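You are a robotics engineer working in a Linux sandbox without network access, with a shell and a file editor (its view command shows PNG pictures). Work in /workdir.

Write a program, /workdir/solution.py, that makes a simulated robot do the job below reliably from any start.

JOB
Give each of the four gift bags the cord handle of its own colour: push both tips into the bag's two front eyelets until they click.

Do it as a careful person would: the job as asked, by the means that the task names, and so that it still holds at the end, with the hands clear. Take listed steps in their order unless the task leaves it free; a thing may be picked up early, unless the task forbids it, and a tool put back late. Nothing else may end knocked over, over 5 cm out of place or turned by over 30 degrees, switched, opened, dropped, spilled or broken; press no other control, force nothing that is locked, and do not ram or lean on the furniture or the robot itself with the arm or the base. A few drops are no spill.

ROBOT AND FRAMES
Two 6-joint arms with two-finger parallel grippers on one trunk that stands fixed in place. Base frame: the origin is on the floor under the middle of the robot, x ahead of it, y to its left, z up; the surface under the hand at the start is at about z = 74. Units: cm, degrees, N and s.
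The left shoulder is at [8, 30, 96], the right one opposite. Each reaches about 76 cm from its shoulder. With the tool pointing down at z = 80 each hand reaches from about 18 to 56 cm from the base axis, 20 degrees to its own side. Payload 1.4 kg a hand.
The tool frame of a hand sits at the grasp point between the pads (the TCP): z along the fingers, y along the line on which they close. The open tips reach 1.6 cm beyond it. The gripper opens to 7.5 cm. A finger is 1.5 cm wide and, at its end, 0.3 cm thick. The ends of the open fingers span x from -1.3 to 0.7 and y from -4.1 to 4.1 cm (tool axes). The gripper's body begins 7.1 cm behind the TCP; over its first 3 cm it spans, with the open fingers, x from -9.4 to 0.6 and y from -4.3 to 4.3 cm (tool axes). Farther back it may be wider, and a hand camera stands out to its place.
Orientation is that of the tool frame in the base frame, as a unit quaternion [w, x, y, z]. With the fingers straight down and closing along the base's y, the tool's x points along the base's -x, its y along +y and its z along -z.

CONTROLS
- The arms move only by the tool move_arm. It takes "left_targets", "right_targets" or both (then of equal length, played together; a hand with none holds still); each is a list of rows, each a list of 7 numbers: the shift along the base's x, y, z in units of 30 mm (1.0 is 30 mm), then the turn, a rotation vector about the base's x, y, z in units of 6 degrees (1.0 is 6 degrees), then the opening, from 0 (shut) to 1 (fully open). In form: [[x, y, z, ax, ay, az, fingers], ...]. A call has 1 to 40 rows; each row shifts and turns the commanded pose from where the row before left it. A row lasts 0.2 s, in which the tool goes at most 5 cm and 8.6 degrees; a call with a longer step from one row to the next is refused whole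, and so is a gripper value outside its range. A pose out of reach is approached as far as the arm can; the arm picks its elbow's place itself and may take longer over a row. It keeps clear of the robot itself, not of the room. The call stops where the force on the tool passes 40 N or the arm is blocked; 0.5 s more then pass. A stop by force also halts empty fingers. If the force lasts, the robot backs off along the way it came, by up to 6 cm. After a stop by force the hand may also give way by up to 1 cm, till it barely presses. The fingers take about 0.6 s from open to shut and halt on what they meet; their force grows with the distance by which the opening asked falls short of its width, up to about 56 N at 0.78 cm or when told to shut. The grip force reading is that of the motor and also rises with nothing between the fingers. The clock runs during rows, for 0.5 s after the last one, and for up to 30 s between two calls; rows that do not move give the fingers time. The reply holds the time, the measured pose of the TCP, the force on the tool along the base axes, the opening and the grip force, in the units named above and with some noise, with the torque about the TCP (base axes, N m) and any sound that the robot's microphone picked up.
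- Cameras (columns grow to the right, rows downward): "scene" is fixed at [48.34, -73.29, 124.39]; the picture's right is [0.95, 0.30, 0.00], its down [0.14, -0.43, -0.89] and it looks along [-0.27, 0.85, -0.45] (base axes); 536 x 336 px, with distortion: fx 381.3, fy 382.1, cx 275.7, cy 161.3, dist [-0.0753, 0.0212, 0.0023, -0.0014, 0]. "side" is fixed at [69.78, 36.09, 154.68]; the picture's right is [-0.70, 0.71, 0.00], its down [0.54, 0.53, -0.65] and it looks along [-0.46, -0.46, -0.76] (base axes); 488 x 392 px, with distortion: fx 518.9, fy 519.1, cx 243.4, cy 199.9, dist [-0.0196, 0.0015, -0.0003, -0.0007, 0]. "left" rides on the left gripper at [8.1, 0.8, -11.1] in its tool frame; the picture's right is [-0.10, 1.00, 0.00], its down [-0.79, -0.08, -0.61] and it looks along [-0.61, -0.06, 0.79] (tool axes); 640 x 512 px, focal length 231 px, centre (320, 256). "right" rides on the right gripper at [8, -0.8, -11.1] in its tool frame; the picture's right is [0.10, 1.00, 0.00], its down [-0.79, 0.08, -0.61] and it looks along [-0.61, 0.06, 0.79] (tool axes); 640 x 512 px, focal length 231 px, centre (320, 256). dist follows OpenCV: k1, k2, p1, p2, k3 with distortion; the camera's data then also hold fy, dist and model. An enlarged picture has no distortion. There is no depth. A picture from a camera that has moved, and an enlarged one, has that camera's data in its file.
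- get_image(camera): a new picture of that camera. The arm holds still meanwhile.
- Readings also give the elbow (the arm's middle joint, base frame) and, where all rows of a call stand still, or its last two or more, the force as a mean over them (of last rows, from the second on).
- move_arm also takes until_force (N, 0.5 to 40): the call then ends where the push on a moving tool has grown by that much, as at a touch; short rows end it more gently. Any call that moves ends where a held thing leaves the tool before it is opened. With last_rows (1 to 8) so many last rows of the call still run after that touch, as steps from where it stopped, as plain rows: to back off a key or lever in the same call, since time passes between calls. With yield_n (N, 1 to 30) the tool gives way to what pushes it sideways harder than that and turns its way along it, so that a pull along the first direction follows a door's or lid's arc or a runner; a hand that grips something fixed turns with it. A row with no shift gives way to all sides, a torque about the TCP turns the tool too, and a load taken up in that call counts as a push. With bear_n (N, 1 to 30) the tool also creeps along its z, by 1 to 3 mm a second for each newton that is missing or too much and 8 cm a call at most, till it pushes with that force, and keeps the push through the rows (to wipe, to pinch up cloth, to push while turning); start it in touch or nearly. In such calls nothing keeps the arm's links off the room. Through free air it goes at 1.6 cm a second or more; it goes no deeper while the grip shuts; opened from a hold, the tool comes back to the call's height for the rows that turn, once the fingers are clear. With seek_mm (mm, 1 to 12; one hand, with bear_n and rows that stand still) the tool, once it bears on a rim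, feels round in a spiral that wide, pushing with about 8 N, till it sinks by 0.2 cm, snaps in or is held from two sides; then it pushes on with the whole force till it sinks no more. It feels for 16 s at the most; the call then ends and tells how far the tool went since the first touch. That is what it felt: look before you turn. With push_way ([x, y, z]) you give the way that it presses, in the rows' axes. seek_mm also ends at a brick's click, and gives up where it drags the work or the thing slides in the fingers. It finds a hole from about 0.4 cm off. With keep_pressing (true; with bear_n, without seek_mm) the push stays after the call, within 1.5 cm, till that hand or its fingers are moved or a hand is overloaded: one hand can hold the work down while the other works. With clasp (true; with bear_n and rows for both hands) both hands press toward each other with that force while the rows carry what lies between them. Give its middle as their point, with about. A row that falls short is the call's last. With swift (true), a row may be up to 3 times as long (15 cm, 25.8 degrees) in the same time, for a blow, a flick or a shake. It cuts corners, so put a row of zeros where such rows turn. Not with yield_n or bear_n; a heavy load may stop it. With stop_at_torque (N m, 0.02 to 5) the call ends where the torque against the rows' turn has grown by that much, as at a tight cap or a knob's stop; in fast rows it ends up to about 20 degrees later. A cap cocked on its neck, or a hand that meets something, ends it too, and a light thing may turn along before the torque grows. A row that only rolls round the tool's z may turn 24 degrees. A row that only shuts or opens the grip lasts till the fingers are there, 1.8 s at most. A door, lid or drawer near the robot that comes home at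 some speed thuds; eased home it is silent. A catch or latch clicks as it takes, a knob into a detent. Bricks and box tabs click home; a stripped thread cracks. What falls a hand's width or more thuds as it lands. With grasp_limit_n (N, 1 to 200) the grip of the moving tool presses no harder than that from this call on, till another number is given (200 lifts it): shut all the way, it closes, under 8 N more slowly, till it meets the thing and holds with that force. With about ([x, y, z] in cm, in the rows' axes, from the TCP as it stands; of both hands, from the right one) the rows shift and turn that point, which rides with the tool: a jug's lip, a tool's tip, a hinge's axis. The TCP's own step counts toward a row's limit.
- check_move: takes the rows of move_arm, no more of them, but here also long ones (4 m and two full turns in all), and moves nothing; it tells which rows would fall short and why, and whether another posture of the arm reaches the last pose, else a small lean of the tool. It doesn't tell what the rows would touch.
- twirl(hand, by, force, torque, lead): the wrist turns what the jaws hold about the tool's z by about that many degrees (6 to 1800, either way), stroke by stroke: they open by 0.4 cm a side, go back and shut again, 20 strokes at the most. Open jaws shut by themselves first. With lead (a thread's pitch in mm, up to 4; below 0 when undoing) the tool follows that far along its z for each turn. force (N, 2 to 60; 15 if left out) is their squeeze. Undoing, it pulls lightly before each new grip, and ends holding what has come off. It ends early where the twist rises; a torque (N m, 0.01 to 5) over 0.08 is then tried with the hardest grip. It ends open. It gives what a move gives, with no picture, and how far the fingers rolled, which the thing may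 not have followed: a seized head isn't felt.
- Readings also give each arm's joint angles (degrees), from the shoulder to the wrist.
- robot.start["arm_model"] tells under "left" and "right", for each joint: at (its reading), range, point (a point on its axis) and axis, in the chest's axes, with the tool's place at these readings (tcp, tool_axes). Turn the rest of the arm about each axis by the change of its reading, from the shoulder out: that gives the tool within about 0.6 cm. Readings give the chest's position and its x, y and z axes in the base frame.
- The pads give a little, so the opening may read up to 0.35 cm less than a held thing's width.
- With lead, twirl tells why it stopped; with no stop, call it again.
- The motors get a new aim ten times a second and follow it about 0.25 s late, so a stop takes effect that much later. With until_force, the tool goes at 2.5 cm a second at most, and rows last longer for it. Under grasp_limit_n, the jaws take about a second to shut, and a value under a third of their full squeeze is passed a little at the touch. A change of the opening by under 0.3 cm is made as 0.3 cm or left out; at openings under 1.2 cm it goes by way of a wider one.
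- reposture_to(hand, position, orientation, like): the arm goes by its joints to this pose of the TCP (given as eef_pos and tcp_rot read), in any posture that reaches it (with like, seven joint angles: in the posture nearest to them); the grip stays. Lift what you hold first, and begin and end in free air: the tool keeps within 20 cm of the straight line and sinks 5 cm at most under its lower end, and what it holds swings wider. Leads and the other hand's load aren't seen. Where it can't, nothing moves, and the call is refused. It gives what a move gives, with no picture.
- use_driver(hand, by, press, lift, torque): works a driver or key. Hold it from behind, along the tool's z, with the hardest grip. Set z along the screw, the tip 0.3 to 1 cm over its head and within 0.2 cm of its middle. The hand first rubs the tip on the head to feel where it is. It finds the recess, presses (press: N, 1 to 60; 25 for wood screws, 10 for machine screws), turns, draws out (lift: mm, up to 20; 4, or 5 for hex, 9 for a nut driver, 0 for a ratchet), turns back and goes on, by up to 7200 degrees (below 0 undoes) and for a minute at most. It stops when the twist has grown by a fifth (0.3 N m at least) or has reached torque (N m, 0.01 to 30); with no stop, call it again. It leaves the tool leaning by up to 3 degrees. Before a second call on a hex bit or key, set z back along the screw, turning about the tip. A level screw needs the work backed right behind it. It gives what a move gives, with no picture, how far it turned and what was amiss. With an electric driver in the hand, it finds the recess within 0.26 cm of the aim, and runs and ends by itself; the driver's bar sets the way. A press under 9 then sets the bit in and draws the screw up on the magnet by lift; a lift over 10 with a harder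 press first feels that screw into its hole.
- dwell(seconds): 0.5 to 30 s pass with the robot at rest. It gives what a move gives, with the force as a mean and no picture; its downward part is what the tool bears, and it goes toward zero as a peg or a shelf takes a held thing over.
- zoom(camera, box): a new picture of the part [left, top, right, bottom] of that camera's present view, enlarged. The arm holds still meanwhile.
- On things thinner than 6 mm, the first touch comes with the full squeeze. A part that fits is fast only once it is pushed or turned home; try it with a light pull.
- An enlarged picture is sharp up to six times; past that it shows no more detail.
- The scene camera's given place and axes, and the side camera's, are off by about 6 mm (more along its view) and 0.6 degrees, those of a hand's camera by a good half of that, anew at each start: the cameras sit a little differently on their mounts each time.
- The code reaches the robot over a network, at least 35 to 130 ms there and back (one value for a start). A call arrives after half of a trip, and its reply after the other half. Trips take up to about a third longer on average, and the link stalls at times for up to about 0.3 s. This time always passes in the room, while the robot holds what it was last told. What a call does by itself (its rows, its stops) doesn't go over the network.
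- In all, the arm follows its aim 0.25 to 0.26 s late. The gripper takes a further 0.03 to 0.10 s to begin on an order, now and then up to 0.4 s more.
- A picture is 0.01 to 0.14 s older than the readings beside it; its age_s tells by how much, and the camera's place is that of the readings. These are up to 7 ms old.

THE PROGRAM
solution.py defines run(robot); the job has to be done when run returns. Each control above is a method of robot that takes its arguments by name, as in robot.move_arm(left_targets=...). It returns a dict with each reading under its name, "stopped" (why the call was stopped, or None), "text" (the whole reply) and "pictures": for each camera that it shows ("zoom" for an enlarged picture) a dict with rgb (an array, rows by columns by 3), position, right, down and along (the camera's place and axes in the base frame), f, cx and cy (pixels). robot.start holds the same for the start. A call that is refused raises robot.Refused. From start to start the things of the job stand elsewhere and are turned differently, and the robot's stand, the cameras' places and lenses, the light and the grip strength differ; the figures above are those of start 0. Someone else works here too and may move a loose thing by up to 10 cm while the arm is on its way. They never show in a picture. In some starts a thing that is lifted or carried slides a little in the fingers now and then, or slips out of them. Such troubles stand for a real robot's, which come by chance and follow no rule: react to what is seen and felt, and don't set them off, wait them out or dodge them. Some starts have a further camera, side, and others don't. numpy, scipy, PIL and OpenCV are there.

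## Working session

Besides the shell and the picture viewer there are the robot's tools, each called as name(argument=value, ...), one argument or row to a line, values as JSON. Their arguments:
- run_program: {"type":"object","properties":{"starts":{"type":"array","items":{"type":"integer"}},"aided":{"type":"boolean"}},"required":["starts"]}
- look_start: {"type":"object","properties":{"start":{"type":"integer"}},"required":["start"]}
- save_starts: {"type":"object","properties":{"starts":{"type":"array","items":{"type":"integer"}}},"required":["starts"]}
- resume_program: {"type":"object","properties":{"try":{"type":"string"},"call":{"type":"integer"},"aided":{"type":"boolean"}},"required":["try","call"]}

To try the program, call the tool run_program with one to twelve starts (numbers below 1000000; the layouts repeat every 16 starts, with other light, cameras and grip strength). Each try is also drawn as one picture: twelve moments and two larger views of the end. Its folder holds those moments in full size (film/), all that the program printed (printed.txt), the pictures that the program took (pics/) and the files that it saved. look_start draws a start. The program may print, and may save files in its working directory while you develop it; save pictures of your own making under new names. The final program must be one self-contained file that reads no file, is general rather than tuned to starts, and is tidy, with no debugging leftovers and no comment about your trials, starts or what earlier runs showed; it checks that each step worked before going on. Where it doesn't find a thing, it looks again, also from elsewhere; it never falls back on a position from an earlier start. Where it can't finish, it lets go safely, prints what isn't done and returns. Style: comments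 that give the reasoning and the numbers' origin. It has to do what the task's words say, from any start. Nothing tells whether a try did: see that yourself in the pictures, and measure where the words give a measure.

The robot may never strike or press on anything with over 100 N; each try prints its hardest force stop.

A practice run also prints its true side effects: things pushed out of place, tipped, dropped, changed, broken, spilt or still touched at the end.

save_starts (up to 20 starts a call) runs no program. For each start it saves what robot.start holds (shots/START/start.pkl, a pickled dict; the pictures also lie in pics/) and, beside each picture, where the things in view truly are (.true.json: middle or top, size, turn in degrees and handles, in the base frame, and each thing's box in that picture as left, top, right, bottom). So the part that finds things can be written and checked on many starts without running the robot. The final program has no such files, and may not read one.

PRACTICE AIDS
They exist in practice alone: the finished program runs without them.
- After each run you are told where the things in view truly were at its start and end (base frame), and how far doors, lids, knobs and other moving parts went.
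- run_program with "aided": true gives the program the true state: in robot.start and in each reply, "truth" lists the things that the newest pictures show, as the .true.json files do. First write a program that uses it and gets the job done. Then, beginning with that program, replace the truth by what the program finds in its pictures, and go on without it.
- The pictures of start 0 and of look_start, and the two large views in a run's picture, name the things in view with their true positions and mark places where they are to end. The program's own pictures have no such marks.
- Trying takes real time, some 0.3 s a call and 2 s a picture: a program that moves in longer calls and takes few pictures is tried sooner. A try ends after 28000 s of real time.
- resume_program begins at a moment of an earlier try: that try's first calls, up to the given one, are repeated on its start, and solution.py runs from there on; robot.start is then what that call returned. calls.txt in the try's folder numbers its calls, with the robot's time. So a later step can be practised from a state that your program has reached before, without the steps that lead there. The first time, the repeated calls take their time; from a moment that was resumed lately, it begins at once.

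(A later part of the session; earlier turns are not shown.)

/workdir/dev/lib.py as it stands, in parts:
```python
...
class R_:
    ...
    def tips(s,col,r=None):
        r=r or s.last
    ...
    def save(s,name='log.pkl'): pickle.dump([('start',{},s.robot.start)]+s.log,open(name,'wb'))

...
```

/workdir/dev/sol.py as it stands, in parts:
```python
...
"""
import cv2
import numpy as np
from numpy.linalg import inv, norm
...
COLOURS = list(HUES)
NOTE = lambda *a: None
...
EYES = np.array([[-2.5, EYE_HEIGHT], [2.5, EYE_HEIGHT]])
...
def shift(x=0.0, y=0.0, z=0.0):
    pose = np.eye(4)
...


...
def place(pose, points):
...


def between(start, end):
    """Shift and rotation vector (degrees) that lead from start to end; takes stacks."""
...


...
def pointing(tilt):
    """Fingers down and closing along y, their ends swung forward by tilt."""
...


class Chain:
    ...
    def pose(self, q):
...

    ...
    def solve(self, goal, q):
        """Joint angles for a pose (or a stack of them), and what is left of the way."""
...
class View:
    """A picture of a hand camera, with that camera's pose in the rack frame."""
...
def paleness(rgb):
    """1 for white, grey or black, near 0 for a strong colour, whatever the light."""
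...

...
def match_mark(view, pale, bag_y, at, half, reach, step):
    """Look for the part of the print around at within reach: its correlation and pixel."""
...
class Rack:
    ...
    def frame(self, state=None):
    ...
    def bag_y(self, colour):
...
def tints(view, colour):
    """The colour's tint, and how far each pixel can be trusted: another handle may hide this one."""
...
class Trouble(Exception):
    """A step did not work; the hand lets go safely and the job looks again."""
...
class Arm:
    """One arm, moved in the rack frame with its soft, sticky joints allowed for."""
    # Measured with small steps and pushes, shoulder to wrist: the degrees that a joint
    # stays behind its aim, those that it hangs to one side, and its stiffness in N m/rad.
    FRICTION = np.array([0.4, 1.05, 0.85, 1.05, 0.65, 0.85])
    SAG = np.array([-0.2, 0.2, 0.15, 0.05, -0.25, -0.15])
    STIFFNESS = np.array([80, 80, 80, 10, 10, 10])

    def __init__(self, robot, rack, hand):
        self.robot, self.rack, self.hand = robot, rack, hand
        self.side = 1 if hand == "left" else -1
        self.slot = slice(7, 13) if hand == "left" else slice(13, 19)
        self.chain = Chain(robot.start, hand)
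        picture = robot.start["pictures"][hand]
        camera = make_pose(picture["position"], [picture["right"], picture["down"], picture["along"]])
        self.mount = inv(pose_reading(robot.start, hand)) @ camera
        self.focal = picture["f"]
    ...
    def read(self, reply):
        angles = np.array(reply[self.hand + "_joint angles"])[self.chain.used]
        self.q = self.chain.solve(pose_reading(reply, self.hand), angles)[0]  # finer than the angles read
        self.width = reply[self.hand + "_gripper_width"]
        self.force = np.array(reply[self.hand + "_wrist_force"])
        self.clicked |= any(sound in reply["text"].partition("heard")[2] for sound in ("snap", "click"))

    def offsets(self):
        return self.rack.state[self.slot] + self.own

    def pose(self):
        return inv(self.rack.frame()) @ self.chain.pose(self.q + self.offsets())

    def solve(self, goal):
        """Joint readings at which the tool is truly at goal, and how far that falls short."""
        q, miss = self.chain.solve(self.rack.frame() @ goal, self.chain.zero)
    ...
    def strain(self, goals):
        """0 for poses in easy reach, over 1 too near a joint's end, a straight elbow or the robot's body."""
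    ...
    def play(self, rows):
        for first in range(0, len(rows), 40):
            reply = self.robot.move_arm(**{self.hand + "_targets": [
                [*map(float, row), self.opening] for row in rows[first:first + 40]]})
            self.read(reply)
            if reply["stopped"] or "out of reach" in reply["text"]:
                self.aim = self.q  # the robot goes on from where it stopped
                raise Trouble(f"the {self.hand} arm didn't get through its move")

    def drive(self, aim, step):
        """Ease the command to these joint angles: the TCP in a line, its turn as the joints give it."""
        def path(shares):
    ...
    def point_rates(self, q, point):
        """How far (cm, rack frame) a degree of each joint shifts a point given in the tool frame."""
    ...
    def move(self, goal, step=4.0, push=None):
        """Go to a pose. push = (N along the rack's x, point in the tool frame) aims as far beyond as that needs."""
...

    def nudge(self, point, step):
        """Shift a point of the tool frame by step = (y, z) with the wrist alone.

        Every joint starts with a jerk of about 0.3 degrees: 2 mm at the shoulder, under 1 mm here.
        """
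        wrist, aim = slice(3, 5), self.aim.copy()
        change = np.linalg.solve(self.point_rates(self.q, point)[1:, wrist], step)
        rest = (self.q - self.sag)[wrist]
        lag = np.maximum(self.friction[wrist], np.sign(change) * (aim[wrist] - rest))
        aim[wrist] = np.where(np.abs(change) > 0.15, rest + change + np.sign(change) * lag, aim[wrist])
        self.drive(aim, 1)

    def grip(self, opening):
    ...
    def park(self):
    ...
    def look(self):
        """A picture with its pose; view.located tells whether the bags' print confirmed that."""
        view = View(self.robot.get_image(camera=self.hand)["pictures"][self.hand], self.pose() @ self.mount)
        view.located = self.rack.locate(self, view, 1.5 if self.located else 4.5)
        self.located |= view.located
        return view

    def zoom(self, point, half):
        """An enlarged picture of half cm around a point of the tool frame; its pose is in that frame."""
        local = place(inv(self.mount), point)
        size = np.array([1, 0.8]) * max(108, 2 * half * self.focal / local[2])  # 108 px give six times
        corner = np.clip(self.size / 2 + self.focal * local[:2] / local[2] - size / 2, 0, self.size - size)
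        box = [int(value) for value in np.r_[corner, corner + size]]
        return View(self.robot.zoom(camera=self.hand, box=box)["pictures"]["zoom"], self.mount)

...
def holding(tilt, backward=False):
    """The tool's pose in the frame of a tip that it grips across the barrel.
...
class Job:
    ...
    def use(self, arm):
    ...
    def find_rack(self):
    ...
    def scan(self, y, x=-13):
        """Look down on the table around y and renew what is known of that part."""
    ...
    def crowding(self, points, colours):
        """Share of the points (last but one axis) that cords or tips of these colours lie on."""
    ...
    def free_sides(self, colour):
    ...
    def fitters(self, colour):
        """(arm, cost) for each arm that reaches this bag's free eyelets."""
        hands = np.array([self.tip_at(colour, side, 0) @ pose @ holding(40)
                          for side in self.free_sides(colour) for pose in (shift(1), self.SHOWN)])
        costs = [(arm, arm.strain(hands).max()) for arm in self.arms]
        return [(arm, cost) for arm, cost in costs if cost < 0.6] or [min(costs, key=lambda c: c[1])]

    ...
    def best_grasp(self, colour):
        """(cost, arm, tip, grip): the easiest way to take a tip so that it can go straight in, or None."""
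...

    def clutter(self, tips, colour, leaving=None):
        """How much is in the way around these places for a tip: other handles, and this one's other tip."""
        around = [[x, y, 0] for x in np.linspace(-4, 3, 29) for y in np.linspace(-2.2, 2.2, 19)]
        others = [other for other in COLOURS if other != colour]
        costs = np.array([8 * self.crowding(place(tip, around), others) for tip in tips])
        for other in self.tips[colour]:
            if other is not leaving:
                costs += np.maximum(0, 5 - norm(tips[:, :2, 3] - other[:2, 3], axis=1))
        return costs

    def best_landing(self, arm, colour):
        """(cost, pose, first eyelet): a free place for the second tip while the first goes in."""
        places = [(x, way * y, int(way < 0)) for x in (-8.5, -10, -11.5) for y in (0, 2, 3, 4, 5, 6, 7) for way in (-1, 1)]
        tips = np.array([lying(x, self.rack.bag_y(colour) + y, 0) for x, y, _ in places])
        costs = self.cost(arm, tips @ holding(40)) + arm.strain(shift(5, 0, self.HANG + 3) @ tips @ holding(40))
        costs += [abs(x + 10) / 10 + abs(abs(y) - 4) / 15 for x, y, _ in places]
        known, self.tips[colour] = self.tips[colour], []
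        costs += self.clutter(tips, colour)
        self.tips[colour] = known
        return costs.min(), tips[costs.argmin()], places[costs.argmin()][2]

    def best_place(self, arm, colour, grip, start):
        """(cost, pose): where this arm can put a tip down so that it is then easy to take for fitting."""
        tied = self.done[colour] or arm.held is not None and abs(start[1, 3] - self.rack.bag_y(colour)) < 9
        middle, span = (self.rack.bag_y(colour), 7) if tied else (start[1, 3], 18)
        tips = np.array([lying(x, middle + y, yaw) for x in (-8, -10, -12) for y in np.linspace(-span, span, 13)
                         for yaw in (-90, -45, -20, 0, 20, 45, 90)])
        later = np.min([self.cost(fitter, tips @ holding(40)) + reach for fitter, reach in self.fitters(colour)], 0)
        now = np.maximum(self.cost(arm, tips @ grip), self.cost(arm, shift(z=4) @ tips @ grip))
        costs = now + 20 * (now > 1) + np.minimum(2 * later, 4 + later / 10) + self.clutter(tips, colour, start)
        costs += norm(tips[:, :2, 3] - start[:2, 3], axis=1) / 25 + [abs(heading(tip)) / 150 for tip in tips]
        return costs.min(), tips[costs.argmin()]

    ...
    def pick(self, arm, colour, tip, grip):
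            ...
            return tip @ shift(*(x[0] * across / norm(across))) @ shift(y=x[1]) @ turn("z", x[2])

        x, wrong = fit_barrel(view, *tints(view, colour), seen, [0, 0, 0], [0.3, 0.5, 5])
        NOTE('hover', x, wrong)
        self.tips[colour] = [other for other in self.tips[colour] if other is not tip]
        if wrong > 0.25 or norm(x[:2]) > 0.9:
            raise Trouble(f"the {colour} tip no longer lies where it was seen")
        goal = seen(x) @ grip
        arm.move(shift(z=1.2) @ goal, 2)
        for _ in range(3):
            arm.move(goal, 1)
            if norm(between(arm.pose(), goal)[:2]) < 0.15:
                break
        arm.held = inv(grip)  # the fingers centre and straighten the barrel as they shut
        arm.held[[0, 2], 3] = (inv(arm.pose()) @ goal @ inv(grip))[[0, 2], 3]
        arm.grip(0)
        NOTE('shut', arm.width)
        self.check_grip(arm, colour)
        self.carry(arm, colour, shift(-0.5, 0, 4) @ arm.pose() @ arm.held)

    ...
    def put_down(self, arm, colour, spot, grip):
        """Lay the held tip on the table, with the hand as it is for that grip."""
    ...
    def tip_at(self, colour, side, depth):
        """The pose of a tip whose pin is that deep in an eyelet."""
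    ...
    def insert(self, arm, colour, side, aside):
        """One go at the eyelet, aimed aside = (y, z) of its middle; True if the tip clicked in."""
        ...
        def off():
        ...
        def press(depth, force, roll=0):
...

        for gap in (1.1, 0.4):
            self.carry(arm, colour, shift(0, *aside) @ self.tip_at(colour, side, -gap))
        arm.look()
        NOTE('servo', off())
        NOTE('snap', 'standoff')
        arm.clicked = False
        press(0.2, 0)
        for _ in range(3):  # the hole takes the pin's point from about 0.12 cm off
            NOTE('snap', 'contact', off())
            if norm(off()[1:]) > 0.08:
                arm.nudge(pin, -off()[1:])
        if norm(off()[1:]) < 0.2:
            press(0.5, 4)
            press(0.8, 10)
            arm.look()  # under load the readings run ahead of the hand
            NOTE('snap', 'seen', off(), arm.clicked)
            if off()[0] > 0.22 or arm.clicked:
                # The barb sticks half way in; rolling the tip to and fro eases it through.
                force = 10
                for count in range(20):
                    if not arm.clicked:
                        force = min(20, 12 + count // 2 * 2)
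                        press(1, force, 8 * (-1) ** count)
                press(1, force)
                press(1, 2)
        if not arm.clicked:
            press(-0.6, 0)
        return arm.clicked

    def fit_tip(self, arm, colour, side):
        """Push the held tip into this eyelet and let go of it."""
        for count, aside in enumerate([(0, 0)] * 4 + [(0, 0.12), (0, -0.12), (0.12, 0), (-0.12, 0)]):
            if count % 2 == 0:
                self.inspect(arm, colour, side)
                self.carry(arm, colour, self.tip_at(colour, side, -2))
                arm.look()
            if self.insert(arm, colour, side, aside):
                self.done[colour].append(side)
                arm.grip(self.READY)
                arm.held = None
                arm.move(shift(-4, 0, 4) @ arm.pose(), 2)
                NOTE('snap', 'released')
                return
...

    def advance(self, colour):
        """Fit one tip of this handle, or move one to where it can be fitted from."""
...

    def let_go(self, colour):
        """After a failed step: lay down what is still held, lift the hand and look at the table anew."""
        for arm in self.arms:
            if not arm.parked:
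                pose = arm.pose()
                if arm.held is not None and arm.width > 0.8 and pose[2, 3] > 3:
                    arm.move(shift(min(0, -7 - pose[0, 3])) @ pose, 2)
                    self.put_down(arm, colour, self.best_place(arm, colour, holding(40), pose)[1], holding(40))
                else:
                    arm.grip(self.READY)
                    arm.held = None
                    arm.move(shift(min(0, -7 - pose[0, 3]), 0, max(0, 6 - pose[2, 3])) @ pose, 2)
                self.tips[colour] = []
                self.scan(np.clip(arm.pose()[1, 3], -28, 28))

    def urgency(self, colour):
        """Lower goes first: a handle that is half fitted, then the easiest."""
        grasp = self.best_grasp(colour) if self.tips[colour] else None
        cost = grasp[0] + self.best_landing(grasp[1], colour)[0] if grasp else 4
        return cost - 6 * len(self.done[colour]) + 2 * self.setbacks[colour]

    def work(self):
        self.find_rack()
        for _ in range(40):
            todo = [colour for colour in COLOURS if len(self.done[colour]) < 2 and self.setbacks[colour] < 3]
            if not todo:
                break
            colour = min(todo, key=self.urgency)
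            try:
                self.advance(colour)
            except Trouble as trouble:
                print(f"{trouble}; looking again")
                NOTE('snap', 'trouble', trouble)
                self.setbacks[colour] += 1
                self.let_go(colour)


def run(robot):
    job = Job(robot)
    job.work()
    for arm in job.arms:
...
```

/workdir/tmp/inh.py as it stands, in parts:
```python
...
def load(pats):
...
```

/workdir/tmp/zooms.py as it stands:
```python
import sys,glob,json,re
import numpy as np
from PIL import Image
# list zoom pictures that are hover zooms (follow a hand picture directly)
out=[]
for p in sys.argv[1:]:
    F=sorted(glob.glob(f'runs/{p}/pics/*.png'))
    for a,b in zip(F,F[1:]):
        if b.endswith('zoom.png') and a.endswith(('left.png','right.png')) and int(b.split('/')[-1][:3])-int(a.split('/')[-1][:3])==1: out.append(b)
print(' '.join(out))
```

```bash
cd /workdir && cp dev/sol.py dev/sol_v19.py && python3 - <<'EOF'
import re
s=open('dev/sol.py').read()
def rep(a,b):
    global s
    assert s.count(a)==1,(s.count(a),a)
    s=s.replace(a,b)
rep('''        self.force = np.array(reply[self.hand + "_wrist_force"])
        self.clicked |= any(sound in reply["text"].partition("heard")[2] for sound in ("snap", "click"))
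''','''        self.force = np.array(reply[self.hand + "_wrist_force"])

    def call(self, control, **arguments):
        """Use a control of the robot, listening for a click meanwhile."""
        try:
            reply = getattr(self.robot, control)(**arguments)
        except self.robot.Refused as refusal:
            raise Trouble(f"{control} was refused: {refusal}") from refusal
        self.clicked |= any(sound in reply["text"].partition("heard")[2] for sound in ("snap", "click"))
        return reply
''')
rep('''            reply = self.robot.move_arm(**{self.hand + "_targets": [
                [*map(float, row), self.opening] for row in rows[first:first + 40]]})
            self.read(reply)
            if reply["stopped"] or "out of reach" in reply["text"]:
''','''            reply = self.call("move_arm", **{self.hand + "_targets": [
                [*map(float, row), self.opening] for row in rows[first:first + 40]]})
            self.read(reply)
            if reply["stopped"] or rows.any() and "out of reach" in reply["text"]:
''')
rep('''    def nudge(self, point, step):
        """Shift a point of the tool frame by step = (y, z) with the wrist alone.

        Every joint starts with a jerk of about 0.3 degrees: 2 mm at the shoulder, under 1 mm here.
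        """
        wrist, aim = slice(3, 5), self.aim.copy()
        change = np.linalg.solve(self.point_rates(self.q, point)[1:, wrist], step)
        rest = (self.q - self.sag)[wrist]
        lag = np.maximum(self.friction[wrist], np.sign(change) * (aim[wrist] - rest))
        aim[wrist] = np.where(np.abs(change) > 0.15, rest + change + np.sign(change) * lag, aim[wrist])
        self.drive(aim, 1)
''','''    def nudge(self, point, step, joints):
        """Shift a point of the tool frame by step = (y, z) or (z,) with as many joints; the others stay stuck."""
        aim = self.aim.copy()
        change = np.linalg.solve(self.point_rates(self.q, point)[-len(step):, joints], step)
        rest = (self.q - self.sag)[joints]
        lag = np.maximum(self.friction[joints], np.sign(change) * (aim[joints] - rest))
        aim[joints] = np.where(np.abs(change) > 0.15, rest + change + np.sign(change) * lag, aim[joints])
        self.drive(aim, 0.3)

    def land(self, goal):
        """Come down until the fingertips rest on the table.

        The last 0.6 cm are left to the shoulder: all joints together would scrape and press.
        """
        q, tcp = self.solve(goal)[0], np.zeros(3)
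        q[self.SHOULDER] += 0.6 / self.point_rates(q, tcp)[2, self.SHOULDER]
        above = inv(self.rack.frame()) @ self.chain.pose(q + self.offsets())
        self.move(shift(z=1) @ above, 2)
        for _ in range(2):
            self.move(above, 0.5)
            if norm(between(self.pose(), above)[:2]) < 0.25:
                break
        for _ in range(2):
            drop = between(self.pose(), goal)[2:3]
            if drop < -0.2:
                self.nudge(tcp, drop, self.SHOULDER)
        NOTE('land', between(self.pose(), goal), self.force)

    def relax(self):
        """Stop pressing: aim the joints at where they are."""
        self.drive(self.q - self.sag, 2)
''')
rep('''    STIFFNESS = np.array([80, 80, 80, 10, 10, 10])
''','''    STIFFNESS = np.array([80, 80, 80, 10, 10, 10])
    SHOULDER, WRIST = [1], [3, 4]  # the joints that lift the arm, and that pitch and swing the hand
''')
rep('''self.robot.get_image(camera=self.hand)''','''self.call("get_image", camera=self.hand)''')
rep('''self.robot.zoom(camera=self.hand, box=box)''','''self.call("zoom", camera=self.hand, box=box)''')
rep('''        arm.move(shift(z=1.2) @ goal, 2)
        for _ in range(3):
            arm.move(goal, 1)
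            if norm(between(arm.pose(), goal)[:2]) < 0.15:
                break
''','''        arm.land(goal)
''')
rep('''        for _ in range(3):  # the hole takes the pin's point from about 0.12 cm off
            NOTE('snap', 'contact', off())
            if norm(off()[1:]) > 0.08:
                arm.nudge(pin, -off()[1:])
''','''        # The hole takes the pin's point from about 0.12 cm off. Every joint starts with
        # a jerk of about 0.3 degrees: 0.2 cm from the shoulder, under 0.1 cm from the wrist.
        for _ in range(3):
            NOTE('snap', 'contact', off())
            if norm(off()[1:]) > 0.08:
                arm.nudge(pin, -off()[1:], arm.WRIST)
''')
a=s.index("        if norm(off()[1:]) < 0.2:\n            press(0.5, 4)")
b=s.index("        if not arm.clicked:\n            press(-0.6, 0)")
s=s[:a]+'''        if norm(off()[1:]) < 0.2:
            with suppress(Trouble):  # a stop ends the push, and the click tells how it went
                press(0.5, 4)
                press(0.8, 10)
                arm.look()  # under load the readings run ahead of the hand
                NOTE('snap', 'seen', off(), arm.clicked)
                if off()[0] > 0.22 or arm.clicked:
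                    # The barb sticks half way in; rolling the tip to and fro eases it through.
                    force = 10
                    for count in range(20):
                        if not arm.clicked:
                            force = min(20, 12 + count // 2 * 2)
                            press(1, force, 8 * (-1) ** count)
                    press(1, force)
            arm.relax()
            NOTE('snap', 'relaxed', off(), arm.clicked)
'''+s[b:]
rep('''import cv2
import numpy''','''from contextlib import suppress

import cv2
import numpy''')
rep('''            if self.insert(arm, colour, side, aside):
                self.done[colour].append(side)
                arm.grip(self.READY)
                arm.held = None
''','''            if self.insert(arm, colour, side, aside):
                self.done[colour].append(side)
                arm.held = None
                arm.grip(self.READY)
''')
rep('''    def clutter(self, tips, colour, leaving=None):
        """How much is in the way around these places for a tip: other handles, and this one's other tip."""
        around = [[x, y, 0] for x in np.linspace(-4, 3, 29) for y in np.linspace(-2.2, 2.2, 19)]
        others = [other for other in COLOURS if other != colour]
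        costs = np.array([8 * self.crowding(place(tip, around), others) for tip in tips])
        for other in self.tips[colour]:
            if other is not leaving:
                costs += np.maximum(0, 5 - norm(tips[:, :2, 3] - other[:2, 3], axis=1))
        return costs
''','''    def clutter(self, tips, colour):
        """How much of the other handles lies around these places for a tip."""
        around = [[x, y, 0] for x in np.linspace(-4, 3, 29) for y in np.linspace(-2.2, 2.2, 19)]
        others = [other for other in COLOURS if other != colour]
        return 8 * self.crowding(np.array([place(tip, around) for tip in tips]), others)

    def crossings(self, colour):
        """How often other cords lie over this one: they cut its tint into pieces."""
        own = self.cover[colour]
        others = np.any([self.cover[other] for other in COLOURS if other != colour], 0)
        _, pieces, stats, _ = cv2.connectedComponentsWithStats(np.uint8(own))
        _, groups = cv2.connectedComponents(own | cv2.dilate(np.uint8(others), np.ones((7, 7))))
        large = own & (stats[pieces, cv2.CC_STAT_AREA] > 40)  # a centimetre of cord
        return len(np.unique(pieces[large])) - len(np.unique(groups[large]))
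''')
rep('''        known, self.tips[colour] = self.tips[colour], []
        costs += self.clutter(tips, colour)
        self.tips[colour] = known
''','''        costs += self.clutter(tips, colour)
''')
rep('''self.clutter(tips, colour, start)
''','''self.clutter(tips, colour)
        for other in self.tips[colour]:
            if other is not start:
                costs += np.maximum(0, 5 - norm(tips[:, :2, 3] - other[:2, 3], axis=1))
''')
a=s.index("    def let_go(self, colour):")
s=s[:a]+'''    def let_go(self, colour):
        """After a failed step: lay down what is still held, lift the hand and look at the table anew."""
        for arm in self.arms:
            if not arm.parked:
                pose, holds, arm.held = arm.pose(), arm.held is not None and arm.width > 0.2, None
                back = shift(min(0, -7 - pose[0, 3]), 0, max(0, 6 - pose[2, 3])) @ pose
                if holds and pose[2, 3] > 3:
                    arm.move(back, 2)
                    self.put_down(arm, colour, self.best_place(arm, colour, holding(40), pose)[1], holding(40))
                else:
                    arm.grip(self.READY)
                    arm.move(back, 2)
                self.tips[colour] = []
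                self.scan(np.clip(arm.pose()[1, 3], -28, 28))

    def review(self, colour):
        """Look at a bag's eyelets; one whose hole shows has no tip in it, whatever was heard."""
        goal = shift(-11, self.rack.bag_y(colour), 15) @ pointing(35)
        arm = min(self.arms, key=lambda arm: arm.strain(goal) + 0.3 * arm.parked)
        self.use(arm).opening = 1.0
        arm.move(goal)
        view = arm.look()
        scores = [match_mark(view, paleness(view.rgb), self.rack.bag_y(colour), eye, 0.55, 0.4, 0.05)[0] for eye in EYES]
        NOTE('review', colour, view.located, np.array(scores))
        self.done[colour] = [side for side in self.done[colour] if scores[side] < 0.75]

    def urgency(self, colour):
        """Lower goes first: a handle that is half fitted, then one that lies on top and is easy to take."""
        grasp = self.best_grasp(colour) if self.tips[colour] else None
        cost = grasp[0] + self.best_landing(grasp[1], colour)[0] if grasp else 4
        NOTE('urgency', colour, cost, self.crossings(colour))
        return cost + 2 * self.crossings(colour) - 8 * len(self.done[colour]) + 2 * self.setbacks[colour]

    def work(self):
        self.find_rack()
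        upset, unseen = None, set()
        for _ in range(60):
            todo = [colour for colour in COLOURS if len(self.done[colour]) < 2 and self.setbacks[colour] < 6]
            try:
                if upset:
                    self.let_go(upset)
                    upset = None
                elif todo:
                    colour = min(todo, key=self.urgency)
                    unseen.add(colour)
                    self.advance(colour)
                elif unseen:
                    colour = min(unseen, key=lambda colour: self.rack.bag_y(colour) * (-1 if self.arms[1].parked else 1))
                    self.review(colour)
                    unseen.remove(colour)
                else:
                    break
            except Trouble as trouble:
                print(f"{trouble}; looking again")
                NOTE('snap', 'trouble', trouble)
                self.setbacks[colour] += 1
                upset = colour


def run(robot):
    job = Job(robot)
    job.work()
    for arm in job.arms:
        arm.park()
'''
rep('''        hands = np.array([self.tip_at(colour, side, 0) @ pose @ holding(40)
                          for side in self.free_sides(colour) for pose in (shift(1), self.SHOWN)])''',
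'''        hands = np.array([self.tip_at(colour, side, 0) @ pose @ holding(40)
                          for side in self.free_sides(colour) for pose in (shift(1), self.SHOWN)])''')
open('dev/sol.py','w').write(s)
EOF
cat solution.py; python3 -c "import sys; sys.path.insert(0,'dev'); import sol"
```

```text
import sys; sys.path.insert(0,'/workdir/dev')
from wrap import run
```

run_program(
  starts=[6,7,8,9],
  aided=true,
)

```text
start 6: the program ran to its end; ended at 511 s after 333 calls; force stops 1, the hardest at 40 N; side effects: none; picture: runs/020_start6/film.png
truly, at the start (base frame, cm): red cord handle middle [31.4, 2.2, 74.3]; red handle tip middle [38.0, 4.1, 74.6], turned -95.0 degrees; red handle tip middle [37.6, -0.9, 74.6], turned -95.0 degrees; yellow cord handle middle [24.9, 23.2, 73.6]; yellow handle tip middle [30.6, 26.6, 74.6], turned -82.0 degrees; yellow handle tip middle [31.3, 21.7, 74.6], turned -82.0 degrees; blue cord handle middle [27.9, -16.3, 74.3]; blue handle tip middle [33.1, -11.8, 74.6], turned -71.0 degrees; blue handle tip middle [34.8, -16.5, 74.6], turned -71.0 degrees; green cord handle middle [36.0, 13.8, 74.3]; green handle tip middle [42.9, 13.5, 74.6], turned -114.0 degrees; green handle tip middle [40.9, 8.9, 74.6], turned -114.0 degrees; feed plate middle [47.5, 41.5, 75.3], turned 0.0 degrees; bridge middle [39.5, 49.2, 74.6], turned -90.0 degrees; bridge middle [39.5, 54.8, 74.6], turned -90.0 degrees; side cheek middle [55.0, 50.0, 78.1], turned -90.0 degrees
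truly, at the end (base frame, cm): red cord handle middle [42.9, 25.1, 81.3]; red handle tip middle [46.2, 22.5, 85.3], turned 87.0 degrees; red handle tip middle [46.3, 27.4, 85.3], turned -90.0 degrees; yellow cord handle middle [42.9, 12.4, 81.3]; yellow handle tip middle [46.3, 9.8, 85.3], turned 90.0 degrees; yellow handle tip middle [46.2, 14.8, 85.3], turned -90.0 degrees; blue cord handle middle [43.0, -0.6, 81.2]; blue handle tip middle [46.3, 2.2, 85.3], turned -78.0 degrees; blue handle tip middle [46.3, -2.8, 85.3], turned -90.0 degrees; green cord handle middle [42.9, -13.2, 81.2]; green handle tip middle [46.2, -10.4, 85.3], turned -86.0 degrees; green handle tip middle [46.3, -15.4, 85.3], turned -90.0 degrees; bridge middle [39.5, 49.2, 74.6], turned -90.0 degrees; feed plate middle [47.5, 41.5, 75.3], turned 0.0 degrees; bridge middle [39.5, 54.8, 74.6], turned -90.0 degrees; bearing block middle [37.3, 61.8, 75.3], turned -90.0 degrees
the right arm didn't get through its move; looking again
the yellow tip no longer lies where it was seen; looking again
done {'red': [1, 0], 'yellow': [1, 0], 'green': [0, 1], 'blue': [0, 1]} clock 510.6

start 7: the program ran to its end; ended at 418 s after 280 calls; force stops 0; side effects: none; picture: runs/020_start7/film.png
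truly, at the start (base frame, cm): red cord handle middle [35.8, -14.0, 74.3]; red handle tip middle [41.4, -9.9, 74.6], turned -75.0 degrees; red handle tip middle [42.7, -14.7, 74.6], turned -75.0 degrees; yellow cord handle middle [32.9, 17.9, 74.3]; yellow handle tip middle [39.6, 16.1, 74.6], turned -126.0 degrees; yellow handle tip middle [36.6, 12.1, 74.6], turned -126.0 degrees; blue cord handle middle [31.0, -24.3, 74.3]; blue handle tip middle [36.7, -20.3, 74.6], turned -76.0 degrees; blue handle tip middle [37.8, -25.2, 74.6], turned -76.0 degrees; green cord handle middle [33.9, 2.5, 74.3]; green handle tip middle [40.8, 2.2, 74.6], turned -114.0 degrees; green handle tip middle [38.7, -2.4, 74.6], turned -114.0 degrees; feed plate middle [47.5, 31.5, 75.3], turned 0.0 degrees; bridge middle [39.5, 39.2, 74.6], turned -90.0 degrees
truly, at the end (base frame, cm): red cord handle middle [43.0, 15.2, 81.2]; red handle tip middle [46.3, 17.4, 85.3], turned -90.0 degrees; red handle tip middle [46.3, 12.4, 85.3], turned 93.0 degrees; yellow cord handle middle [42.9, 2.5, 81.1]; yellow handle tip middle [46.3, 4.8, 85.3], turned -90.0 degrees; yellow handle tip middle [46.3, -0.2, 85.3], turned -91.0 degrees; blue cord handle middle [42.9, -10.5, 81.2]; blue handle tip middle [46.3, -12.8, 85.3], turned -90.0 degrees; blue handle tip middle [46.3, -7.8, 85.3], turned 90.0 degrees; green cord handle middle [43.0, -22.6, 81.1]; green handle tip middle [46.3, -20.4, 85.3], turned -90.0 degrees; green handle tip middle [46.3, -25.4, 85.3], turned 79.0 degrees; bridge middle [39.5, 39.2, 74.6], turned -90.0 degrees; bridge middle [39.5, 44.8, 74.6], turned -90.0 degrees; bearing block middle [37.3, 51.8, 75.3], turned -90.0 degrees; feed plate middle [47.5, 31.5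, 75.3], turned 0.0 degrees
done {'red': [1, 0], 'yellow': [1, 0], 'green': [1, 0], 'blue': [0, 1]} clock 417.8

start 8: the program ran to its end; ended at 436 s after 286 calls; force stops 1, the hardest at 40 N; side effects: none; picture: runs/020_start8/film.png
truly, at the start (base frame, cm): red cord handle middle [40.4, -2.0, 74.3]; red handle tip middle [47.1, -0.4, 74.6], turned -98.0 degrees; red handle tip middle [46.4, -5.4, 74.6], turned -98.0 degrees; yellow cord handle middle [39.0, 22.1, 74.3]; yellow handle tip middle [45.9, 22.7, 74.6], turned -106.0 degrees; yellow handle tip middle [44.5, 17.9, 74.6], turned -106.0 degrees; blue cord handle middle [33.1, -14.1, 74.3]; blue handle tip middle [39.0, -10.4, 74.6], turned -79.0 degrees; blue handle tip middle [39.9, -15.3, 74.6], turned -79.0 degrees; green cord handle middle [35.7, 6.3, 74.3]; green handle tip middle [41.4, 10.2, 74.6], turned -77.0 degrees; green handle tip middle [42.6, 5.4, 74.6], turned -77.0 degrees; feed plate middle [52.5, 36.5, 75.3], turned 0.0 degrees; bridge middle [44.5, 44.2, 74.6], turned -90.0 degrees
truly, at the end (base frame, cm): red cord handle middle [47.9, 20.0, 81.2]; red handle tip middle [51.3, 17.4, 85.3], turned 90.0 degrees; red handle tip middle [51.2, 22.4, 85.3], turned -90.0 degrees; yellow cord handle middle [47.9, 7.5, 81.3]; yellow handle tip middle [51.3, 4.8, 85.3], turned 90.0 degrees; yellow handle tip middle [51.3, 9.8, 85.3], turned -90.0 degrees; blue cord handle middle [48.4, -5.1, 80.9]; blue handle tip middle [51.3, -2.8, 85.2], turned -88.0 degrees; blue handle tip middle [51.3, -7.8, 85.3], turned 89.0 degrees; green cord handle middle [48.0, -17.6, 81.2]; green handle tip middle [51.3, -15.4, 85.3], turned -90.0 degrees; green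 handle tip middle [51.3, -20.4, 85.3], turned 87.0 degrees; bridge middle [44.5, 44.2, 74.6], turned -90.0 degrees; bridge middle [44.5, 49.8, 74.6], turned -90.0 degrees; bearing block middle [42.3, 56.8, 75.3], turned -90.0 degrees; feed plate middle [52.5, 36.5, 75.3], turned 0.0 degrees
the left arm didn't get through its move; looking again
done {'red': [1, 0], 'yellow': [1, 0], 'green': [1, 0], 'blue': [1, 0]} clock 436.4

start 9: the program ran to its end; ended at 444 s after 285 calls; force stops 0; side effects: none; picture: runs/020_start9/film.png
truly, at the start (base frame, cm): red cord handle middle [38.3, -10.3, 74.3]; red handle tip middle [43.4, -5.6, 74.6], turned -69.0 degrees; red handle tip middle [45.2, -10.3, 74.6], turned -69.0 degrees; yellow cord handle middle [29.9, 19.2, 73.6]; yellow handle tip middle [36.3, 21.0, 74.6], turned -95.0 degrees; yellow handle tip middle [35.9, 16.2, 74.6], turned -95.0 degrees; blue cord handle middle [29.3, -14.2, 73.0]; blue handle tip middle [33.4, -10.4, 74.6], turned -80.0 degrees; blue handle tip middle [36.5, -15.5, 74.6], turned -84.0 degrees; green cord handle middle [37.6, 11.6, 74.3]; green handle tip middle [44.5, 12.0, 74.6], turned -108.0 degrees; green handle tip middle [42.9, 7.2, 74.6], turned -108.0 degrees; feed plate middle [52.5, 36.5, 75.3], turned 0.0 degrees; bridge middle [44.5, 44.2, 74.6], turned -90.0 degrees
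truly, at the end (base frame, cm): red cord handle middle [48.0, 20.2, 81.2]; red handle tip middle [51.3, 22.4, 85.3], turned -90.0 degrees; red handle tip middle [51.3, 17.4, 85.3], turned 88.0 degrees; yellow cord handle middle [47.9, 7.4, 81.2]; yellow handle tip middle [51.3, 4.8, 85.3], turned 91.0 degrees; yellow handle tip middle [51.3, 9.8, 85.3], turned -89.0 degrees; blue cord handle middle [48.0, -5.7, 81.1]; blue handle tip middle [51.3, -2.8, 85.2], turned 99.0 degrees; blue handle tip middle [51.3, -7.8, 85.3], turned -90.0 degrees; green cord handle middle [48.0, -17.8, 81.2]; green handle tip middle [51.3, -20.4, 85.3], turned 90.0 degrees; green handle tip middle [51.3, -15.4, 85.3], turned -90.0 degrees; bridge middle [44.5, 44.2, 74.6], turned -90.0 degrees; bridge middle [44.5, 49.8, 74.6], turned -90.0 degrees; bearing block middle [42.3, 56.8, 75.3], turned -90.0 degrees; feed plate middle [52.5, 36.5, 75.3], turned 0.0 degrees
done {'red': [1, 0], 'yellow': [1, 0], 'green': [1, 0], 'blue': [0, 1]} clock 444.1
```

```bash
cd /workdir && for r in 020_start6 020_start8; do grep -B6 -A1 -E ">> \[.stopped" runs/$r/notes.txt | grep -v marks | sed 's/  */ /g; s/\[ /\[/g' | cut -c1-170; echo; done; grep -h " land " runs/020_*/notes.txt | sed 's/  */ /g; s/\[ /\[/g' | awk -F'[][]' '{split($2,a," "); printf "%s %s %s f%s; ", a[1],a[2],a[3], $4}'; echo; grep -h -E "review| shift " runs/020_*/notes.txt | cut -c1-100 | tr '\n' ';'; python3 tmp/ct.py '020_*' | tail -8
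```

```text
19 move right [-13.47 -22.94 5.49] [-0.42 -0.29 -0.93 -1.11 1.75 -0.13] [-0. 1.99 -0.25 0.32 0.18 0.02] [-1. -1. 1. -1. -1. -1.] [-0.4 1. 1.9]
21 hover [-0.12 -0.07 -0.44] 0.02
22 move right [-13.13 -22.82 2.98] [0.24 0.23 0.22 0.22 -0.49 0.24] [0.17 -0.21 -0.32 -0.02 -0.02 -0.08] [-1. 1. 1. -1. 0.65 1. ] [0.4 0.1 2. ]
23 move right [-13.13 -22.82 1.98] [0.05 -0.1 0.06 -0.12 0.11 -0.21] [-0.17 -0.25 -0.15 0.55 0.07 -0.01] [1. 1. -0.67 -1. -0.13 -0.65] [-0.9 -2. 1.9]
24 land [-0.15 -0.24 -0.15 -0.43 0.71 -0.27] [-3.1 -1.8 4.2]
25 >> ['stopped in row 2 (right hand): the force on the tool passed its limit at 40 N (the readings are from after the stop); the commanded pose is now the measured one']
26 snap trouble the right arm didn't get through its move | [-13.9 -17.8 0.6] 19 90 | [-11.9 -22.4 0.7] 19 90

140 move left [-8.79 17.33 5.49] [0.1 -0.48 0.16 -0.93 -0.05 -1.2 ] [0.07 -0.03 -0.32 -0.01 -1.39 -0.31] [1. 1. 1. -1. 1. 1.] [-0.9 1.1 2.2]
142 hover [-0.06 -0.05 0.3 ] 0.0
143 move left [-8.53 17.19 3.02] [-0.03 -0.02 -0.12 -0.01 -0.02 -0.51] [-0.07 0.23 0.12 -0.38 -0.38 -0.43] [1. 1. 1. -1. -1. 1.] [0.6 -0.2 1.9]
144 move left [-8.53 17.19 2.02] [-0.01 -0.08 -0.02 0.05 0.12 0.11] [0.18 0.07 -0.17 0.23 0.2 0.21] [-0.56 1. 1. -1. -1. -1. ] [0.4 -0.2 1.6]
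145 land [-0.09 0.02 -0.15 0.13 0.76 0.28] [0. 0.4 2.3]
146 >> ['stopped in row 2 (left hand): the force on the tool passed its limit at 40 N (the readings are from after the stop); the commanded pose is now the measured one']
147 snap trouble the left arm didn't get through its move | [-6.1 21.7 0.6] -16 90 | [-7.5 16.8 0.6] -17 90

-0.15 -0.24 -0.15 f-3.1 -1.8 4.2; 0.17 0.13 -0.15 f-0.4 1.1 3.8; -0.16 -0.22 -0.2 f-1.3 -1.1 2.5; -0.15 0.16 -0.16 f-1.9 -0.8 4.4; -0.48 0.01 -0.12 f0. -0.7 3. ; -0.11 0. -0.15 f-1.1 -0.6 4.2; 0.14 0.16 -0.09 f-1.7 -0.3 0.9; -0.18 -0. -0.15 f0.7 -0.4 6.2; -0.15 -0.16 -0.12 f-2.1 -3.6 2.9; -0.08 0.12 -0.07 f-0.4 -0.8 4.3; -0.15 -0.07 -0.08 f-2.1 0.3 5.7; -0.14 -0.22 -0.19 f-1.2 -0.4 5.7; -0.16 0.01 -0.07 f-0.4 -0.9 4.3; -0.06 0.02 -0.17 f-0.9 0.2 4.4; -0.33 -0.04 -0.17 f-2. 0.3 2.3; -0.1 0.18 -0.03 f-0.1 0.3 3.2; -0.12 0.11 -0.14 f-1.6 1.4 3.6; -0.19 0.02 -0.2 f-1.2 0.4 4.2; -0.13 -0.16 -0.12 f-1.3 -1.1 2.9; -0.03 -0.13 -0.16 f-0.8 -1.1 2.9; -0.31 -0.1 -0.2 f-0.5 -1.6 1.7; -0.13 0.05 -0.17 f-0.9 -0.9 4. ; -0.09 0.02 -0.15 f0. 0.4 2.3; -0.48 0.01 -0.43 f-4.7 2.5 4.2; -0.16 0.08 -0.15 f-2.2 1.1 1.2; -0.11 0.01 -0.17 f-0.6 0.8 3.7; -0.17 0.05 -0.05 f-1.9 1. 3.3; 0.22 -0.12 -0.12 f-1.2 -1.6 2.5; -0.04 0.11 -0.11 f-0.9 -0.9 3. ; -0.16 -0.15 -0.19 f-2.1 0.8 7.8; -0.05 0.04 -0.1 f-0.4 -1.2 3. ; -0.16 -0.33 -0.26 f-1.9 -3.2 1.6; -0.22 0.03 -0.09 f0. -0.4 2.1; -0.12 0.08 -0.16 f-2.2 3.1 3.9; -0.24 -0.06 -0.19 f-1.6 1.1 1.2; 
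207 shift yellow left 0.17 [-16.18  15.57] 8.23 [-12.    15.57] 0.0;216 shift yellow left 0.29 [-16.23  15.6 ] 8.61 [-12.    9.6] 0.0;325 review green True [0 0];327 review blue True [0.   0.67];329 review yellow True [0 0];332 review red True [0 0];272 review red True [0 0];274 review yellow True [0.   0.57];276 review blue True [0 0];279 review green True [0 0];278 review red True [0 0];280 review yellow True [0.   0.58];282 review blue True [0 0];285 review green True [0 0];277 review red True [0.47 0.  ];279 review yellow True [0 0];281 review blue True [0 0];284 review green True [0 0];t9 40 so [-0.25  0.35  0.17] c0 [-0.   -0.08 -0.17] 3 c1 [ 0.15 -0.   -0.07] seen [ 0.46 -0.02 -0.06] true [ -1.3 -16.4  11.3] pitch 0
t9 71 so [-0.37  0.08  0.09] c0 [ 0.06 -0.02 -0.02] 3 c1 [ 0.06 -0.02 -0.02] seen [ 0.48 -0.01 -0.03] true [ -1.3 -21.4  11.3] pitch 0
t9 104 so [-0.34 -0.1   0.07] c0 [ 0.08 -0.08  0.01] 3 c1 [ 0.07 -0.03  0.01] seen [ 0.4  -0.01 -0.  ] true [-1.3 -8.8 11.3] pitch -0
t9 136 so [-0.34 -0.02  0.1 ] c0 [ 0.07 -0.04 -0.13] 3 c1 [ 0.21 -0.04 -0.09] seen [ 0.44  0.01 -0.12] true [-1.3 -3.8 11.2] pitch 0
t9 175 so [-0.47  0.1  -0.07] c0 [ 0.08 -0.19 -0.11] 3 c1 [0.12 0.01 0.01] seen [ 0.49 -0.01 -0.02] true [-1.2  8.8 11.3] pitch 0
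t9 204 so [-0.39 -0.06  0.04] c0 [ 0.06  0.16 -0.08] 3 c1 [ 0.14 -0.04 -0.01] seen [0.55 0.   0.01] true [-1.1  3.8 11.3] pitch 0
t9 236 so [-0.49 -0.12 -0.04] c0 [0.02 0.01 0.04] 3 c1 [0.02 0.01 0.04] seen [0.47 0.01 0.02] true [-1.2 21.4 11.3] pitch 0
t9 264 so [-0.39  0.03 -0.03] c0 [ 0.07 -0.01  0.02] 3 c1 [ 0.07 -0.01  0.02] seen [ 0.49  0.   -0.  ] true [-1.2 16.4 11.3] pitch 0
```

```bash
cd /workdir && python3 -c "
import pickle,numpy as np
np.set_printoptions(precision=2,suppress=True,linewidth=200)
for run,rng in (('020_start6',range(23,25)),('020_start8',range(144,146))):
    L=pickle.load(open(f'runs/{run}/log.pkl','rb'))
    for i in rng:
        n,k,r=L[i]
        h='left' if 'left_targets' in k else 'right'
        rows=np.array(k[h+'_targets'])
        print(i+1,r['clock'],len(rows),r[h+'_eef_pos'],r[h+'_wrist_force'],r[h+'_wrist_torque'],r[h+'_gripper_width'],r[h+'_finger_force'])
# normal closings
import glob
for f in sorted(glob.glob('runs/020_start[67]/log.pkl')):
    L=pickle.load(open(f,'rb'))
    for i,(n,k,r) in enumerate(L):
        if n=='move_arm':
            h='left' if 'left_targets' in k else 'right'; rows=np.array(k[h+'_targets'])
            if len(rows)==2 and rows[0,6]==0 and not rows[:,:6].any():
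                p=L[i-1][2]; print(i+1,round(r['clock']-p['clock'],2),np.array(r[h+'_eef_pos'])-p[h+'_eef_pos'],r[h+'_wrist_force'],r[h+'_gripper_width'],r[h+'_finger_force'])
"; sed -n '/^19[0-9] \|^20[0-9] \|^21[0-9] \|^22[0-9] /p' runs/020_start6/notes.txt | grep -v -E "marks|move|snap (push|contact)|urg" | sed 's/  */ /g; s/\[ /\[/g' | cut -c1-170
```

```text
24 38.2 7 [33.53, -16.23, 76.16] [-3.1, -1.8, 4.2] [-0.02, 0.0, -0.07] 2.43 0.1
25 39.3 2 [33.85, -16.2, 76.22] [0.5, 1.1, 0.1] [-0.02, 0.01, -0.02] 1.03 58.9
145 223.2 6 [43.36, 17.61, 76.46] [0.0, 0.4, 2.3] [0.0, 0.07, 0.01] 2.51 0.1
146 224.2 2 [43.48, 17.56, 76.55] [-0.4, 0.2, 0.4] [0.03, -0.01, 0.03] 1.03 57.5
25 1.1 [0.32 0.03 0.06] [0.5, 1.1, 0.1] 1.03 58.9
38 1.1 [ 0.03  0.12 -0.02] [0.1, 1.1, 0.5] 1.06 58.6
71 1.2 [ 0.07 -0.02  0.  ] [-0.2, 0.4, 3.2] 1.07 58.8
96 1.2 [0.05 0.   0.  ] [-1.2, -0.4, 3.4] 1.03 59.1
128 1.2 [0.   0.01 0.  ] [-0.5, 0.0, 2.1] 1.06 58.9
156 1.2 [0.17 0.06 0.02] [0.0, -0.3, 0.9] 1.03 58.7
189 1.2 [ 0.01 -0.02 -0.01] [-1.7, -1.1, 4.2] 1.03 58.8
223 1.2 [0.01 0.   0.  ] [0.1, -0.5, 7.0] 1.07 58.8
238 1.2 [-0.01 -0.18 -0.04] [-1.9, -5.0, 4.0] 1.07 58.7
305 1.2 [ 0.   -0.01 -0.01] [-0.7, -1.7, 3.9] 1.06 59.2
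25 1.2 [ 0.03 -0.05  0.01] [-0.9, -0.2, 3.8] 1.08 51.7
58 1.2 [ 0.03 -0.1  -0.02] [-1.7, -0.9, 6.7] 1.08 52.0
83 1.1 [-0.04 -0.16 -0.02] [-1.5, -0.3, 5.0] 1.08 52.4
117 1.1 [0.   0.03 0.  ] [-1.5, -0.5, 4.1] 1.08 51.5
145 1.1 [ 0.   -0.04  0.01] [-2.1, 0.5, 2.5] 1.02 51.8
181 1.2 [-0.09 -0.08  0.01] [-1.0, 0.2, 3.7] 1.08 51.9
217 1.1 [-0.05  0.14 -0.01] [-0.7, -0.2, 4.9] 1.08 52.3
250 1.2 [-0.03  0.03  0.  ] [-0.9, -0.2, 5.3] 1.12 52.1
192 held [-0.06 0.01 -0.13 0. -0.89 -0.25] 0.7 0.62
197 servo [-0.66 -0.11 -0.04]
197 snap standoff | [-2.4 -3.9 11.3] 14 89 | [-0.7 -8.8 11.3] 0 90
201 snap seen [0.6 -0.02 0.05] False | [-1.1 -3.8 11.3] 31 88 | [-0.7 -8.8 11.3] 0 90
202 >> ['heard: snap'] None
204 snap relaxed [0.73 0.23 -0.04] True | [-0.7 -3.8 11.3] 13 89 | [-0.7 -8.8 11.3] 0 90
207 snap released | [-0.7 -3.8 11.3] 12 89 | [-0.7 -8.8 11.3] 0 90
207 shift yellow left 0.17 [-16.18 15.57] 8.23 [-12. 15.57] 0.0
211 hover [-0.12 -0.15 -3.1 ] 0.25
212 snap trouble the yellow tip no longer lies where it was seen | [-16.4 20.6 0.6] 8 90 | [-15.7 15.7 0.6] 8 90
216 scan 15.78 True r: y:(-16.9 20.5 9),(-16.2 15.6 9) g: b:
216 shift yellow left 0.29 [-16.23 15.6 ] 8.61 [-12. 9.6] 0.0
219 hover [0.01 -0.22 -1.7 ] 0.23
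222 land [-0.18 -0. -0.15 0.1 0.81 0.29] [0.7 -0.4 6.2]
223 shut 1.07
```

```bash
cd /workdir && python3 tmp/zooms.py 020_start6 | tr ' ' '\n' | tail -6; grep -h " hover " runs/020_*/notes.txt | awk '{print $NF}' | tr '\n' ' '; python3 tmp/mont.py tmp/m.png 3 0.6 $(python3 tmp/zooms.py 020_start6 | tr ' ' '\n' | tail -4 | head -3)
```

```text
runs/020_start6/pics/180_zoom.png
runs/020_start6/pics/215_zoom.png
runs/020_start6/pics/244_zoom.png
runs/020_start6/pics/252_zoom.png
runs/020_start6/pics/268_zoom.png
runs/020_start6/pics/339_zoom.png
0.02 0.01 0.02 0.1 0.01 0.02 0.02 0.25 0.23 0.0 0.0 0.01 0.01 0.02 0.01 0.0 0.0 0.01 0.07 0.02 0.01 0.01 0.01 0.0 0.04 0.0 0.0 0.0 0.02 0.01 0.02 0.02 0.0 0.06 0.11 0.0 
```

View /workdir/tmp/m.png

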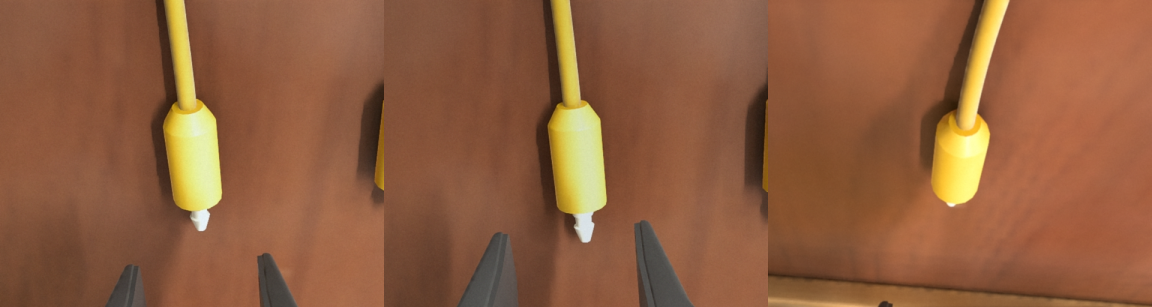

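```bash
cd /workdir && python3 -c "
import sys; sys.path.insert(0,'dev')
import sol,cv2,numpy as np
from PIL import Image
ims=[]
for n in ('244','252','268'):
    rgb=np.array(Image.open(f'runs/020_start6/pics/{n}_zoom.png').convert('RGB'))
    v=sol.View(dict(rgb=rgb,f=1,cx=0,cy=0)); own,tr=sol.tints(v,'yellow')
    ims.append(np.dstack([own,own*0+1-tr,sol.paleness(v.rgb)])*255)
    if n=='244':
        hsv=cv2.cvtColor(v.rgb,cv2.COLOR_RGB2HSV)
        for x in range(266,376,8): print(x,v.rgb[270,x].round(),hsv[270,x,0].round(),round(float(sol.paleness(v.rgb)[270,x]),2),round(float(own[270,x]),2))
Image.fromarray(np.hstack(ims).astype(np.uint8)).resize((1152,307)).save('tmp/m.png')
"
```

```text
266 [68. 45. 33.] 20.0 0.56 0.0
274 [69. 43. 33.] 17.0 0.55 0.0
282 [165. 123.  41.] 40.0 0.3 1.0
290 [208. 166.  38.] 45.0 0.23 1.0
298 [228. 199.  67.] 49.0 0.33 1.0
306 [235. 226. 106.] 56.0 0.48 0.99
314 [230. 233. 124.] 62.0 0.55 0.71
322 [232. 239. 147.] 65.0 0.63 0.1
330 [230. 239. 165.] 68.0 0.7 0.03
338 [231. 240. 175.] 68.0 0.74 0.01
346 [232. 240. 174.] 67.0 0.74 0.01
354 [231. 239. 155.] 66.0 0.66 0.06
362 [231. 237. 134.] 64.0 0.59 0.34
370 [123.  74.  48.] 21.0 0.44 0.0
```

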